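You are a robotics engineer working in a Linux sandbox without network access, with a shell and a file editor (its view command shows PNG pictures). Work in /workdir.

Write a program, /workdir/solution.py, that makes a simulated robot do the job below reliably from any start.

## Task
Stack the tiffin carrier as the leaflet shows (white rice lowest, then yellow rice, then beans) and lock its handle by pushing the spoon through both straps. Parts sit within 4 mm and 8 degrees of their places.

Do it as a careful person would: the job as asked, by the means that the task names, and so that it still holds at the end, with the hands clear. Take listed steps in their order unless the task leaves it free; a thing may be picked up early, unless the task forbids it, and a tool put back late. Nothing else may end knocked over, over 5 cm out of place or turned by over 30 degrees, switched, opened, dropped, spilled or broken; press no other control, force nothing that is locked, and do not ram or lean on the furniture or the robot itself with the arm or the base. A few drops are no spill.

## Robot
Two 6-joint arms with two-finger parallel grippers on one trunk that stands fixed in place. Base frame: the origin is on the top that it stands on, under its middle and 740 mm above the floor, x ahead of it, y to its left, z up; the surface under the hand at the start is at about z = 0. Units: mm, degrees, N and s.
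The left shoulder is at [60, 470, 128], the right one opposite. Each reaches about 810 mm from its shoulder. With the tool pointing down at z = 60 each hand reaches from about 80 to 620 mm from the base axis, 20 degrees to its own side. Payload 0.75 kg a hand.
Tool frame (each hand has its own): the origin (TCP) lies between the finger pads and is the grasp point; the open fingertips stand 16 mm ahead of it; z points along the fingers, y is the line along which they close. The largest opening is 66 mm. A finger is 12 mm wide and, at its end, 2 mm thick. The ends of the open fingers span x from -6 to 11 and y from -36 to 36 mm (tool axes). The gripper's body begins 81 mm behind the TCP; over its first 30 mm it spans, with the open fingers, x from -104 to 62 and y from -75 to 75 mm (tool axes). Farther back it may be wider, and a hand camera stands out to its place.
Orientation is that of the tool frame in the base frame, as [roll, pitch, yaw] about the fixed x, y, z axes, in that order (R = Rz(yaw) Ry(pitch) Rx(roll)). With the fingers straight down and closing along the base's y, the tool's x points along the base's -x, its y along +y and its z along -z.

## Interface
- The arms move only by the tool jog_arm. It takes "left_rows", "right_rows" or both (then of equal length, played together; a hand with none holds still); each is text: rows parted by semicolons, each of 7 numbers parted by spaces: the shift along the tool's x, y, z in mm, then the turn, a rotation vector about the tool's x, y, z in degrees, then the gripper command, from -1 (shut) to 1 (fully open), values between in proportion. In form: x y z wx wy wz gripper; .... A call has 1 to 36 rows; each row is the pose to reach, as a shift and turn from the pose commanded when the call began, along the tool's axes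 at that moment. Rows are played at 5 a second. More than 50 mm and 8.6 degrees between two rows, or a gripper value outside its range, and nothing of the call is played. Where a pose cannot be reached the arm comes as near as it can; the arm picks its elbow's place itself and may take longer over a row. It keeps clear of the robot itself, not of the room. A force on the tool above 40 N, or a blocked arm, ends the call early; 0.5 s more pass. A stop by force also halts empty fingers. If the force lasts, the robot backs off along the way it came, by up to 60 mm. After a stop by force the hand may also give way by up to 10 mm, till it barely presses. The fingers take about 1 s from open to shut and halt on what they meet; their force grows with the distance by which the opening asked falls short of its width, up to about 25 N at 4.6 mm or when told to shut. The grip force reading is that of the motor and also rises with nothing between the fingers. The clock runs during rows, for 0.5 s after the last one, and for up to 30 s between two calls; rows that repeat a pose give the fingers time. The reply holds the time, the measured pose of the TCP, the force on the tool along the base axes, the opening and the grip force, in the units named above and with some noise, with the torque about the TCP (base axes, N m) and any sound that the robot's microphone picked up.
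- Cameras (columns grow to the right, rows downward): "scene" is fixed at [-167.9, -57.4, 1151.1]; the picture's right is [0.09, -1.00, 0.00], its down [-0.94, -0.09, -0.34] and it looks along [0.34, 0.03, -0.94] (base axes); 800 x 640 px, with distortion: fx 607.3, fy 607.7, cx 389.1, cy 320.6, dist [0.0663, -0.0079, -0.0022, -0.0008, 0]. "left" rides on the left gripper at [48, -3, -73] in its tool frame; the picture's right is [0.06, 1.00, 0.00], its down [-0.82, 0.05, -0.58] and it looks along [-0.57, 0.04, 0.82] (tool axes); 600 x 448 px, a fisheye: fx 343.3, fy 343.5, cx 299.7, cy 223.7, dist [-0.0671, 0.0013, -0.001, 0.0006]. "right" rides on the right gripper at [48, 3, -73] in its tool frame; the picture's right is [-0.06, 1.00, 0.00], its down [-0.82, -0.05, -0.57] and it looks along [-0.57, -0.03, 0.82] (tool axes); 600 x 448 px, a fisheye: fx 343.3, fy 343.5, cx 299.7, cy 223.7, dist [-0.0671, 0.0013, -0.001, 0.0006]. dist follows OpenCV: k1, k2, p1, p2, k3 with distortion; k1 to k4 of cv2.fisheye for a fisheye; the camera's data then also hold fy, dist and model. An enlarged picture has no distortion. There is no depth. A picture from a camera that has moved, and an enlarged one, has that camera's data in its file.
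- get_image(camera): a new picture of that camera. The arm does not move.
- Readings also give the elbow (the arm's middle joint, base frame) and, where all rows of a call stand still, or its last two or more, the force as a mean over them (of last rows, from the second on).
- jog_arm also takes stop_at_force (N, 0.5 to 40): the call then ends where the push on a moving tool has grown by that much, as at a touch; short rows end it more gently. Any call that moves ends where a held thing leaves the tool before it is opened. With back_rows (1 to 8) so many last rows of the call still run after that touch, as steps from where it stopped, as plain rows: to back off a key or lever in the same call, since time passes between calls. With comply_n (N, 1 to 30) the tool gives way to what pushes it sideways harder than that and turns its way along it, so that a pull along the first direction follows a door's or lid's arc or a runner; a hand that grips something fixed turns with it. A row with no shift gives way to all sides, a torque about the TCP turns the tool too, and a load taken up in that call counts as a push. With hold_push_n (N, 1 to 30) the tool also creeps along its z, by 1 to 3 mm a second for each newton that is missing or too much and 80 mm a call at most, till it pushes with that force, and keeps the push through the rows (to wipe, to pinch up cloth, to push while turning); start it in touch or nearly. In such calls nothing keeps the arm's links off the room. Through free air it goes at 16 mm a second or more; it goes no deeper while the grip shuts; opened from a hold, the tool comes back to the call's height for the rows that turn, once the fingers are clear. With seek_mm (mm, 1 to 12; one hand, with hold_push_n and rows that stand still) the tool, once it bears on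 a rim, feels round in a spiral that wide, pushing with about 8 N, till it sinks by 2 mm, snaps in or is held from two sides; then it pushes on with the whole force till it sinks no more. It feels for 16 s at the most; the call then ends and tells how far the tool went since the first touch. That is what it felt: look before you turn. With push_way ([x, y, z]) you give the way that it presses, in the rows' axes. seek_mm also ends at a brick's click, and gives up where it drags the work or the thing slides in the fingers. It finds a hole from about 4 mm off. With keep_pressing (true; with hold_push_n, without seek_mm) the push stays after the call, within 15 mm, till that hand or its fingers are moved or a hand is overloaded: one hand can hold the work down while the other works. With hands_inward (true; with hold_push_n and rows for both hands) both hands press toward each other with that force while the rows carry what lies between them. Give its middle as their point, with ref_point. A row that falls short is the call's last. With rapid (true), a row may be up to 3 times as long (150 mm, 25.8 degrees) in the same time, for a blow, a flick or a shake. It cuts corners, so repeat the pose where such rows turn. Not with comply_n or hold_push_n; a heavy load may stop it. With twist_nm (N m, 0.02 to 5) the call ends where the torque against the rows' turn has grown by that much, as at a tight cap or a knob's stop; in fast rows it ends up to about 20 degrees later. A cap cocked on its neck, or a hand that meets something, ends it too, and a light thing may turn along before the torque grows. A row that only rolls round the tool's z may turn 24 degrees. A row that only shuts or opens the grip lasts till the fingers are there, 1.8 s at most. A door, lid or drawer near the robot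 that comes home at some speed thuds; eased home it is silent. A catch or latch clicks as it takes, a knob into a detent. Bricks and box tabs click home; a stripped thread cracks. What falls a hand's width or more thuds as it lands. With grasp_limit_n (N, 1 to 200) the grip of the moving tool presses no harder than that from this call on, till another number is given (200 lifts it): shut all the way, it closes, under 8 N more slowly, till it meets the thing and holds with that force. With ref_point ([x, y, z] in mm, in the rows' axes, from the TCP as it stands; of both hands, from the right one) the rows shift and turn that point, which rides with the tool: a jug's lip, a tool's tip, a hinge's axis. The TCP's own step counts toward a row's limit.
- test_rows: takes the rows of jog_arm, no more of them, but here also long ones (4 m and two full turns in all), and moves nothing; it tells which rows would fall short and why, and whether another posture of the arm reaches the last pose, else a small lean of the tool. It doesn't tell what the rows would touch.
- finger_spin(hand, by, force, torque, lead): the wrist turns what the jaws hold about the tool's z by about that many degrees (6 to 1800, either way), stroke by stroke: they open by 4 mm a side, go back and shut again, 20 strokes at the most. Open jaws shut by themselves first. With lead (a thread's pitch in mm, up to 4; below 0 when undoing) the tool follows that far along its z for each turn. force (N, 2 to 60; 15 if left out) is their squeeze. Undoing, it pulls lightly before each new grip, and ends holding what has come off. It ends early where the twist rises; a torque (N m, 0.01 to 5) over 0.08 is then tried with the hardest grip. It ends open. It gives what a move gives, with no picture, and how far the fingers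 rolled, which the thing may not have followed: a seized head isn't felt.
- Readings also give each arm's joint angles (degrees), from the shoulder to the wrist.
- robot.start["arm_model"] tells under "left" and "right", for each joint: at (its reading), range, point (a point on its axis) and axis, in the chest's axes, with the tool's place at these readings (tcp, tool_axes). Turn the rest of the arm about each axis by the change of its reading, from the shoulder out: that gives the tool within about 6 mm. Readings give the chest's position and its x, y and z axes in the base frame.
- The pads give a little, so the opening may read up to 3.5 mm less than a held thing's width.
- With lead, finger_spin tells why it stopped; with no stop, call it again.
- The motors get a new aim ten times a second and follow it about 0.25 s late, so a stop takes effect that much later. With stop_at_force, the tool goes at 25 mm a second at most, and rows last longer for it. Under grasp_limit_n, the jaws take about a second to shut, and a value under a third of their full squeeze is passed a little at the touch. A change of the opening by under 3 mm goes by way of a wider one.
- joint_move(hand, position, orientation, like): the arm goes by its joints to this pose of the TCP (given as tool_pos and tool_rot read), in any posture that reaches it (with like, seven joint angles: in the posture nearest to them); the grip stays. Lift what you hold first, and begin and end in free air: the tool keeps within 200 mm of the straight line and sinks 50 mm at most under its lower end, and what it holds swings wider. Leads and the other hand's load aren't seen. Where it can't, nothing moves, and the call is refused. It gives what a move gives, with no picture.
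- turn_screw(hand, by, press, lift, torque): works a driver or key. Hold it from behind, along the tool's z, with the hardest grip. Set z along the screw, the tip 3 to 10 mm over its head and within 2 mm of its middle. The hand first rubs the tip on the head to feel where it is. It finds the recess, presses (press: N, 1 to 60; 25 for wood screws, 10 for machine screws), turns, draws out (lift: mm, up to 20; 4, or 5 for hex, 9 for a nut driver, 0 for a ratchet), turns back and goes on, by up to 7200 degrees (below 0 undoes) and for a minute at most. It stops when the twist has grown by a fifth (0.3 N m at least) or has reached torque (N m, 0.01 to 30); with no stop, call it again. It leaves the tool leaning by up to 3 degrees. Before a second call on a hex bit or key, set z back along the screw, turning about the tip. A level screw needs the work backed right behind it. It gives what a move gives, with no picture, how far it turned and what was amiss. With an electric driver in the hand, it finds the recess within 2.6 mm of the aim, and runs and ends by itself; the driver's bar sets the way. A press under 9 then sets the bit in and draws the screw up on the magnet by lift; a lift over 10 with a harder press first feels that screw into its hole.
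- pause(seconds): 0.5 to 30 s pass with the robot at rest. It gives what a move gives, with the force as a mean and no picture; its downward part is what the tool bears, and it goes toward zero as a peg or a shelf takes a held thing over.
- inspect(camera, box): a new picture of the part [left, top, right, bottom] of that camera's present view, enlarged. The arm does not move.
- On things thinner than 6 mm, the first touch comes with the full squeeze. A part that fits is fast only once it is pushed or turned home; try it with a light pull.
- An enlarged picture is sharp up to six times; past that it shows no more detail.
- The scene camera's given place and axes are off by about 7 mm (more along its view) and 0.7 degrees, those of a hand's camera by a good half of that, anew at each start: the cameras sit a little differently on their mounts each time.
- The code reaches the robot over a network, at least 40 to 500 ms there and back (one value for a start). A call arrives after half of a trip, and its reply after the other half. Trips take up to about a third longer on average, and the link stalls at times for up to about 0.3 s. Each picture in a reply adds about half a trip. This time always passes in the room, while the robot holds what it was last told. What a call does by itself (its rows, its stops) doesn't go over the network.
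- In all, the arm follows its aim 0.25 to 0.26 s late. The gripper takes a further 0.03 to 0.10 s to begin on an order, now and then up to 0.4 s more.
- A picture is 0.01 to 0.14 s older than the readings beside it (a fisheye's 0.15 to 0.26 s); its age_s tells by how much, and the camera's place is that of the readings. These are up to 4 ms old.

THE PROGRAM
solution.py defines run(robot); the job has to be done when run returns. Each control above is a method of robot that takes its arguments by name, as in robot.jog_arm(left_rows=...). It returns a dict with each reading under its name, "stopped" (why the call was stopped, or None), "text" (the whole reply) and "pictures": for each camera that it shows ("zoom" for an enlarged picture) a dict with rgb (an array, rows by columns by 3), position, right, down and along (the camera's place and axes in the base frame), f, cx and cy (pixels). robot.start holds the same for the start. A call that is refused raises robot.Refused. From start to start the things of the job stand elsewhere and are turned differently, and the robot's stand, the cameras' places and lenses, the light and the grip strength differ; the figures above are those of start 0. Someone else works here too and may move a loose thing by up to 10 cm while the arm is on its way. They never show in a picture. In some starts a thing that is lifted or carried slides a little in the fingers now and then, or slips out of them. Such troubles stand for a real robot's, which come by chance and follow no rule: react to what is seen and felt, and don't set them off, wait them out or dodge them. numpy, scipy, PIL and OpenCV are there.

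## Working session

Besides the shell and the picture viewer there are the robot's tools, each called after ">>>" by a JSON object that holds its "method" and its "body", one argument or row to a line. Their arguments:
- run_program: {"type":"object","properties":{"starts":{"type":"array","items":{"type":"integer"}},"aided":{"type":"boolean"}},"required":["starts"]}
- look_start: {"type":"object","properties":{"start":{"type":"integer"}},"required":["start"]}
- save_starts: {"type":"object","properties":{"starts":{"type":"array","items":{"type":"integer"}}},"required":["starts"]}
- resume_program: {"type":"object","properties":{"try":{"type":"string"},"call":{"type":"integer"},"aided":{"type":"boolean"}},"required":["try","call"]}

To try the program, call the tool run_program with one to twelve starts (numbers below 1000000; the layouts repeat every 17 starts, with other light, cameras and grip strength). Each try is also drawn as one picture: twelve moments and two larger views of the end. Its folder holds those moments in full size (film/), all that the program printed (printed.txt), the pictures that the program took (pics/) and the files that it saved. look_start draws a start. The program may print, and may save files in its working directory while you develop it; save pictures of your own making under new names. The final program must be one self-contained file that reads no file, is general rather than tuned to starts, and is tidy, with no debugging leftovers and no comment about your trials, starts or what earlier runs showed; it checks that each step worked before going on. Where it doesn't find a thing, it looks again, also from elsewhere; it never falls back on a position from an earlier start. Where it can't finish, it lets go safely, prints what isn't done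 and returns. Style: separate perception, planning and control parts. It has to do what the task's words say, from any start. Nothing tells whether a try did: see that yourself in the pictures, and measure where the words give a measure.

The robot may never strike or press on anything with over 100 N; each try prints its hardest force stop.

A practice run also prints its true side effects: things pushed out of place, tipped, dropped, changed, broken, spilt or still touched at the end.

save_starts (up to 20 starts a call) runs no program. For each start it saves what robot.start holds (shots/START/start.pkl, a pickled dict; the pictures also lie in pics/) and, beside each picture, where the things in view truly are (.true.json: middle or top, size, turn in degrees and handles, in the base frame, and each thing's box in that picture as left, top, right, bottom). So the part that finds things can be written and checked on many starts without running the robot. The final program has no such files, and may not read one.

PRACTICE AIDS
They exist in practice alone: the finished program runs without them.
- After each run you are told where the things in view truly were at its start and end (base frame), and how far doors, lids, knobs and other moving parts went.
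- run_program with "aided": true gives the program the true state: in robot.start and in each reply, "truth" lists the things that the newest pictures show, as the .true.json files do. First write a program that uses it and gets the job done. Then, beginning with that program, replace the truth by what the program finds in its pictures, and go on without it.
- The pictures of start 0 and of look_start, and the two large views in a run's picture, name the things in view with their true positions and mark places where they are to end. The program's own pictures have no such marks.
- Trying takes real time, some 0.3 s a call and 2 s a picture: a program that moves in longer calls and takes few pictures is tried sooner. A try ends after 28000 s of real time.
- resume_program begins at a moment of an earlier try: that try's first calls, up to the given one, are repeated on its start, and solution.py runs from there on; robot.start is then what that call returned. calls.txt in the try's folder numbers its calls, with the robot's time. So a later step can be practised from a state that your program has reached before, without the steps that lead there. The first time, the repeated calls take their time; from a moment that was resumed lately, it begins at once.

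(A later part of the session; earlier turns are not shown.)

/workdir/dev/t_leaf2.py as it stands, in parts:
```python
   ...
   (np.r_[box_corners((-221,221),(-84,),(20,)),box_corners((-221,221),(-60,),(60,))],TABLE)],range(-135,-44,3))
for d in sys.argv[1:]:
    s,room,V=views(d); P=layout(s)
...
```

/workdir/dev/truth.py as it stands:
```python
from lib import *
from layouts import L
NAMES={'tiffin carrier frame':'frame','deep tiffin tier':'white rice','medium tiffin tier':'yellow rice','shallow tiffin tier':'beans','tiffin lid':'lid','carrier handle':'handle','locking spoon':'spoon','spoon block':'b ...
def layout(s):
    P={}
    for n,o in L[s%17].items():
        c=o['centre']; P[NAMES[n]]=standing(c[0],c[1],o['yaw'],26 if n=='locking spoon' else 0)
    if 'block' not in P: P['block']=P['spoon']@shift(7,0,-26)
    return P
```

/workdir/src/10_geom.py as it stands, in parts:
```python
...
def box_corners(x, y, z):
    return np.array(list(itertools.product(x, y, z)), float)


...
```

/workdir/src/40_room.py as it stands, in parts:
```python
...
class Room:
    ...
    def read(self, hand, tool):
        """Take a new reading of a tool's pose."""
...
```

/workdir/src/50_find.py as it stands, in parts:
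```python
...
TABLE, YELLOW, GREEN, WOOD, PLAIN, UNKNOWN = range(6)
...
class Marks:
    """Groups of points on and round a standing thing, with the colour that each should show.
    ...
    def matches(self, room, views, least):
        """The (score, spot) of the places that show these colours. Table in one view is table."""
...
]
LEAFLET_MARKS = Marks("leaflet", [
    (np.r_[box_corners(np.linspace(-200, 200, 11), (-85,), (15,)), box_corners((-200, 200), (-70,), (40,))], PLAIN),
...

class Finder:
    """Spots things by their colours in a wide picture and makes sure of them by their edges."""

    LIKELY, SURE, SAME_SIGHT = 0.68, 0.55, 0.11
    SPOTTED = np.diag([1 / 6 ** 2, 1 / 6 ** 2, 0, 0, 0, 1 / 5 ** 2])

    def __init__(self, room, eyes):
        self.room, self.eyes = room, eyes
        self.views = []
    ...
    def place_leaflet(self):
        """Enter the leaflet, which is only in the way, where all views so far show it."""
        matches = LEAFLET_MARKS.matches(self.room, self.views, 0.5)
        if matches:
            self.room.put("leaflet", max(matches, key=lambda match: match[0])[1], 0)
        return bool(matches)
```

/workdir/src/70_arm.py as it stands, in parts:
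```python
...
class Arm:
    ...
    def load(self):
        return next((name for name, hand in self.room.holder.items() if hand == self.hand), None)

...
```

View /workdir/dev/m0.png

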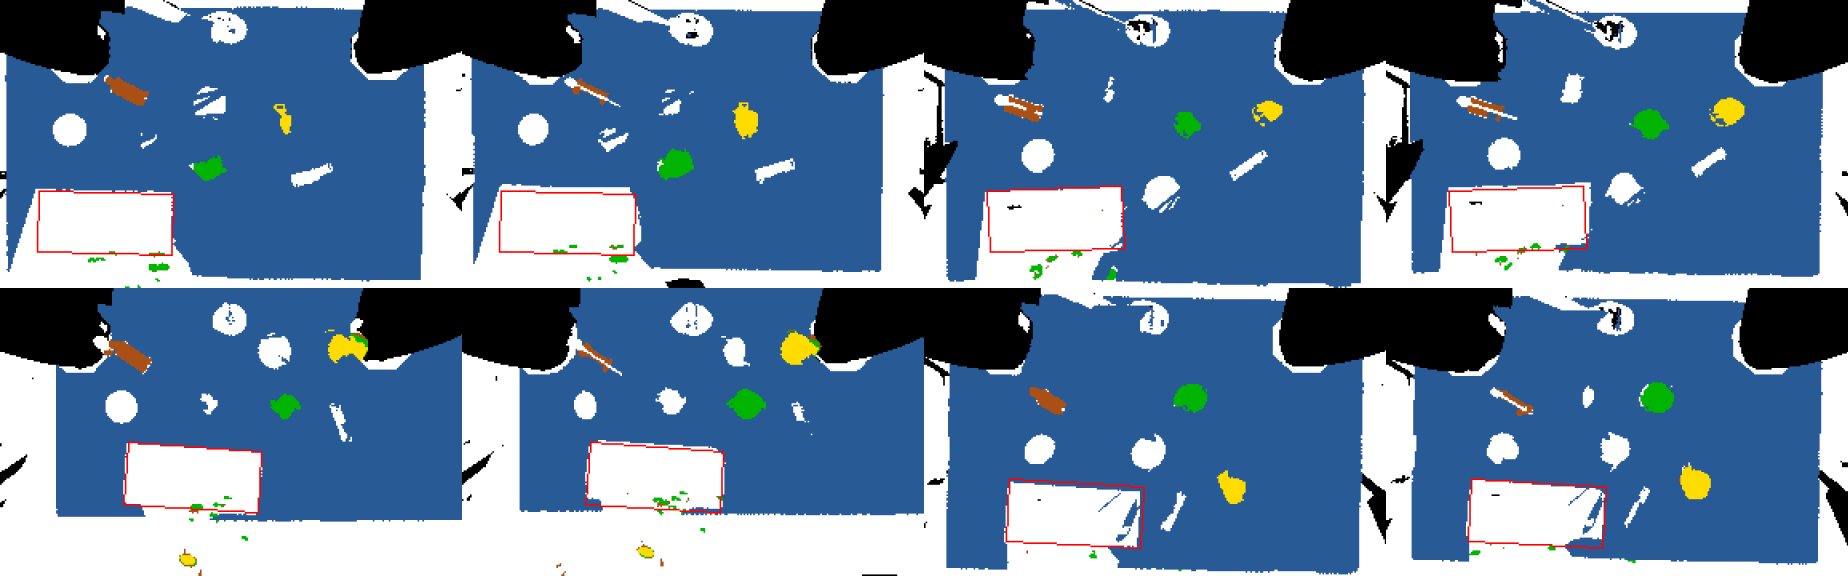

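```bash
cd /workdir && python3 - <<'E'
p='src/50_find.py'; s=open(p).read()
a=s.index("LEAFLET_MARKS ="); b=s.index("class Finder")
s=s[:a]+'''LEAFLET_MARKS = Marks("leaflet", [(box_corners(np.linspace(-202, 202, 9), (-89, -40), (0,)), PLAIN),
                                  (box_corners(np.linspace(-200, 200, 11), (-106,), (0,)), TABLE),
                                  (box_corners((-221, 221), (-90, -75, -60), (0,)), TABLE)], range(-150, -29, 2))


'''+s[b:]
s=s.replace("LEAFLET_MARKS.matches(self.room, self.views, 0.5)","LEAFLET_MARKS.matches(self.room, self.views, 0.4)")
open(p,'w').write(s)
E
cd dev; sed -i 's/^for d in sys.argv\[1:\]:$/M=LEAFLET_MARKS\nfor d in sys.argv[1:]:/' t_leaf2.py; python3 t_leaf2.py ../runs/014_*; grep -h "fit\|offsets" ../runs/014_start3/log.txt | cut -c1-150
```

```text
0 9 [(0.92, [12.0, -5.0, -1.0]), (0.46, [-109.0, 68.0, -39.0]), (0.33, [115.0, -153.0, 61.0]), (0.3, [-318.0, -566.0, -3.0])]
13 8 [(0.96, [5.0, 1.0, 0.0]), (0.47, [-196.0, -32.0, -4.0]), (0.33, [-482.0, -52.0, 12.0]), (0.31, [-253.0, -525.0, -4.0])]
15 11 [(0.96, [1.0, -2.0, 2.0]), (0.5, [-535.0, 146.0, 4.0]), (0.41, [-125.0, -417.0, -30.0]), (0.39, [-361.0, 163.0, 4.0])]
3 9 [(0.91, [11.0, 12.0, -3.0]), (0.36, [-55.0, -147.0, 1.0])]
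[  3     2]    fit l left        q0.93 n 96 d[-0.9  0.9 -1.   0.   0.   0.1] sd[4.1 4.1 4.  0.5 0.5 0.5]
[  4     2]    fit r right       q0.92 n103 d[-6.2 -0.1  6.9 -0.2  0.   0. ] sd[4.1 4.1 4.  0.5 0.5 0.5]
[ 11    19]    fit l beans       q0.45 n195 d[-3.  -2.6  0.3 -0.1  0.1  0.2] sd[5.9 6.9 3.2 0.6 0.7 0.7]
[ 15    28]    fit l yellow rice q0.47 n219 d[ 0.4  0.3 -0.2  0.   0.1  0.1] sd[6.1 7.7 4.1 0.7 0.5 0.7]
[ 15    28]    fit l beans       q0.47 n351 d[-2.   0.5 -2.6  0.1 -0.4  0.2] sd[10.7  8.7  3.1  0.5  0.7  0.9]
[ 15    28]    fit l handle      q0.49 n390 d[-0.4  1.   0.5 -0.   0.   0.1] sd[7.4 8.4 6.1 0.5 0.6 0.7]
[ 19    41]    fit l yellow rice q0.45 n 85 d[ 1.1 -4.9  0.5 -0.2 -0.   0. ] sd[ 7.7 12.3  4.2  0.7  0.5  0.9]
[ 19    41]    fit l beans       q0.45 n393 d[-3.6  0.1 -1.6  0.  -0.3  0. ] sd[15.1  9.4  3.3  0.5  0.7  1. ]
[ 19    41]    fit l handle      q0.00 n  0 d[0. 0. 0. 0. 0. 0.] sd[10.7 11.8  6.   0.6  0.6  0.9]
[ 19    41]    fit l frame       q0.57 n307 d[ 0.1 -1.5 -0.6  0.   0.2 -0. ] sd[7.2 7.5 5.5 0.7 0.5 0.8]
[ 22    48]    fit l white rice  q0.43 n182 d[ 1.6  2.4  0.   0.1 -0.  -0.2] sd[6.5 7.8 5.2 0.7 0.5 0.7]
[ 22    48]    fit l yellow rice q0.55 n221 d[ 1.3 -3.8  0.3 -0.2 -0.   0.2] sd[ 9.2 16.1  4.6  0.6  0.6  1. ]
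[ 22    48]    fit l beans       q0.40 n181 d[-3.2  0.7 -0.2  0.  -0.  -0.3] sd[18.7 10.3  3.3  0.6  0.6  1.1]
[ 22    48]    fit l frame       q0.00 n  0 d[0. 0. 0. 0. 0. 0.] sd[ 9.5 11.7  5.3  0.7  0.6  0.9]
[ 22    48]    fit l handle      q0.00 n  0 d[-2.4  0.7  0.8  0.   0.1  0. ] sd[13.1 15.1  6.   0.7  0.5  1. ]
[ 25    58]    fit r white rice  q0.49 n257 d[-17.4 -32.5   6.2  -1.   -1.3  -1.3] sd[34.4 23.4 17.1  2.5  2.7  4.8]
[ 25    58]    fit r yellow rice q0.00 n  0 d[0. 0. 0. 0. 0. 0.] sd[41.2 49.1 32.8  2.5  2.7  4.8]
[ 25    58]    fit r beans       q0.00 n  0 d[0. 0. 0. 0. 0. 0.] sd[35.1 41.4 25.9  2.7  2.5  4.8]
[ 25    58]    fit r frame       q0.00 n  0 d[33.8 -1.3 12.6  0.2 -2.2 -1. ] sd[37.2 30.2 21.4  2.4  2.8  4.8]
[ 25    58]    fit r handle      q0.00 n  0 d[0. 0. 0. 0. 0. 0.] sd[52.5 26.2 28.8  2.4  2.7  4.8]
[ 28    62]    fit r white rice  q0.50 n 76 d[-27.1 -26.5   1.4  -0.5   0.6  -2. ] sd[23.6 18.   3.7  1.1  1.8  4.3]
[ 28    62]    fit r yellow rice q0.00 n  0 d[0. 0. 0. 0. 0. 0.] sd[31.5 36.5 11.5  1.5  1.6  4.3]
[ 28    62]    fit r beans       q0.00 n  0 d[0. 0. 0. 0. 0. 0.] sd[24.9 32.2  6.8  1.5  1.5  4.3]
[ 28    62]    fit r spoon       q0.82 n257 d[ 6.  -7.9  0.8  0.1  0.  -0.1] sd[8.5 7.2 4.9 1.8 1.2 0.7]
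[ 28    62]    fit r frame       q0.00 n  0 d[0. 0. 0. 0. 0. 0.] sd[23.  17.3  4.1  1.   1.2  3.3]
[ 28    62]    fit r handle      q0.46 n273 d[-18.8 -21.8   3.2  -0.3   0.3   1.7] sd[30.3 18.6  7.3  0.7  1.4  3.3]
[ 29    62] == offsets {'left': array([ 0.3,  0.1,  0. , -3. , -0.3,  2.4]), 'right': array([ 0.1,  0.2,  0. , -1.7, -0.9, -3.3])}
```

```bash
cd /workdir && grep -h "jaws" runs/012_start12/log.txt | head -20; grep -n "WATCH spoon" runs/012_start12/log.txt | cut -c1-150; grep -rh "grip_width" runs/009_start0/printed.txt | head -3; sed -n 1,12p runs/012_start12/calls.txt >/dev/null; python3 - <<'E'
import pickle
s=pickle.load(open('/workdir/shots/0/start.pkl','rb')); print([k for k in s])
E
```

```text
[ 42    60]  jaws left 0 -> 1.7
[ 73   109]  jaws left 22 -> 22.3
[ 84   134]  jaws left 0 -> 3.0
[120   184]  jaws left 22 -> 22.0
[132   214]  jaws left 0 -> 2.8
[165   268]  jaws left 22 -> 21.7
[181   301]  jaws right 0 -> 22.5
[211   340]  jaws right 44 -> 43.6
[227   374]  jaws left 0 -> 15.1
[258   424]  jaws left 38 -> 38.2
[270   449]  jaws right 0 -> 27.3
[320   510]  jaws right 48 -> 48.2
464:[280   471]   WATCH spoon est c[177.2   2.2 167.1] rpy[-0.1  0.   0. ] z170.1 true c[177.7   3.  164. ] yaw0 tilt1
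471:[283   473]   WATCH spoon est c[167.5  -0.3 167.1] rpy[-1.5  0.9  0.4] z170.1 true c[169.2  -0.7 165. ] yaw0 tilt2
478:[286   477]   WATCH spoon est c[143.2   1.9 170.3] rpy[-0.2 -1.   0.8] z173.3 true c[149.4   4.2 168. ] yaw2 tilt1
486:[289   482]   WATCH spoon est c[ 60.3   1.2 169.9] rpy[-0.2  0.3 -0.1] z172.9 true c[ 64.1   1.4 168. ] yaw2 tilt1
492:[292   485]   WATCH spoon est c[ 56.3  -1.9 169.5] rpy[-1.6 -0.3 -0.7] z172.5 true c[ 59.4  -0.7 168. ] yaw1 tilt2
498:[295   487]   WATCH spoon est c[ 54.4   1.1 171.8] rpy[-0.9 -0.7 -0.4] z174.8 true c[ 56.9   1.9 169. ] yaw1 tilt2
505:[298   489]   WATCH spoon est c[ 51.   -0.3 172.3] rpy[-1.3  0.  -0.3] z175.3 true c[ 53.2   0.1 170. ] yaw1 tilt1
512:[301   491]   WATCH spoon est c[ 53.   -1.5 171.4] rpy[-10.1   0.3  -0.4] z174.4 true c[ 55.3  -0.5 170. ] yaw1 tilt1
519:[304   493]   WATCH spoon est c[ 54.3  -2.  170.9] rpy[-10.8  -0.1  -0.1] z173.9 true c[ 56.5  -1.3 169. ] yaw1 tilt2
526:[307   495]   WATCH spoon est c[ 56.6   0.6 170.3] rpy[-2.3 -0.8 -0.1] z173.3 true c[ 57.1   0.9 169. ] yaw2 tilt2
533:[310   499]   WATCH spoon est c[ 45.1   0.7 168.2] rpy[-0.4  2.5  1.3] z171.2 true c[ 43.9   0.1 167. ] yaw3 tilt2
541:[313   503]   WATCH spoon est c[ 18.5   1.3 168. ] rpy[-0.9  2.2  0.7] z171.0 true c[ 17.3   0.3 167. ] yaw1 tilt1
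548:[316   505]   WATCH spoon est c[ 15.2   1.2 170.4] rpy[-1.5  0.2  0.7] z173.4 true c[ 14.1   0.7 169. ] yaw1 tilt1
555:[319   507]   WATCH spoon est c[ 12.7   0.9 170.6] rpy[-1.5  0.6  0.8] z173.6 true c[ 12.2   0.3 169. ] yaw1 tilt1
['stopped', 'text', 'time', 'left_tool_pos', 'left_tool_rot', 'left_wrist_force', 'left_ft_torque', 'left_grip_width', 'left_gripper_force', 'left_joint angles', 'left_elbow', 'right_tool_pos', 'right_tool_rot', 'right_wrist_force', 'right_ft_torque', 'right_grip_width', 'right_gripper_force', 'right_joint angles', 'right_elbow', 'chest position', 'chest axes', 'pictures', 'arm_model']
```

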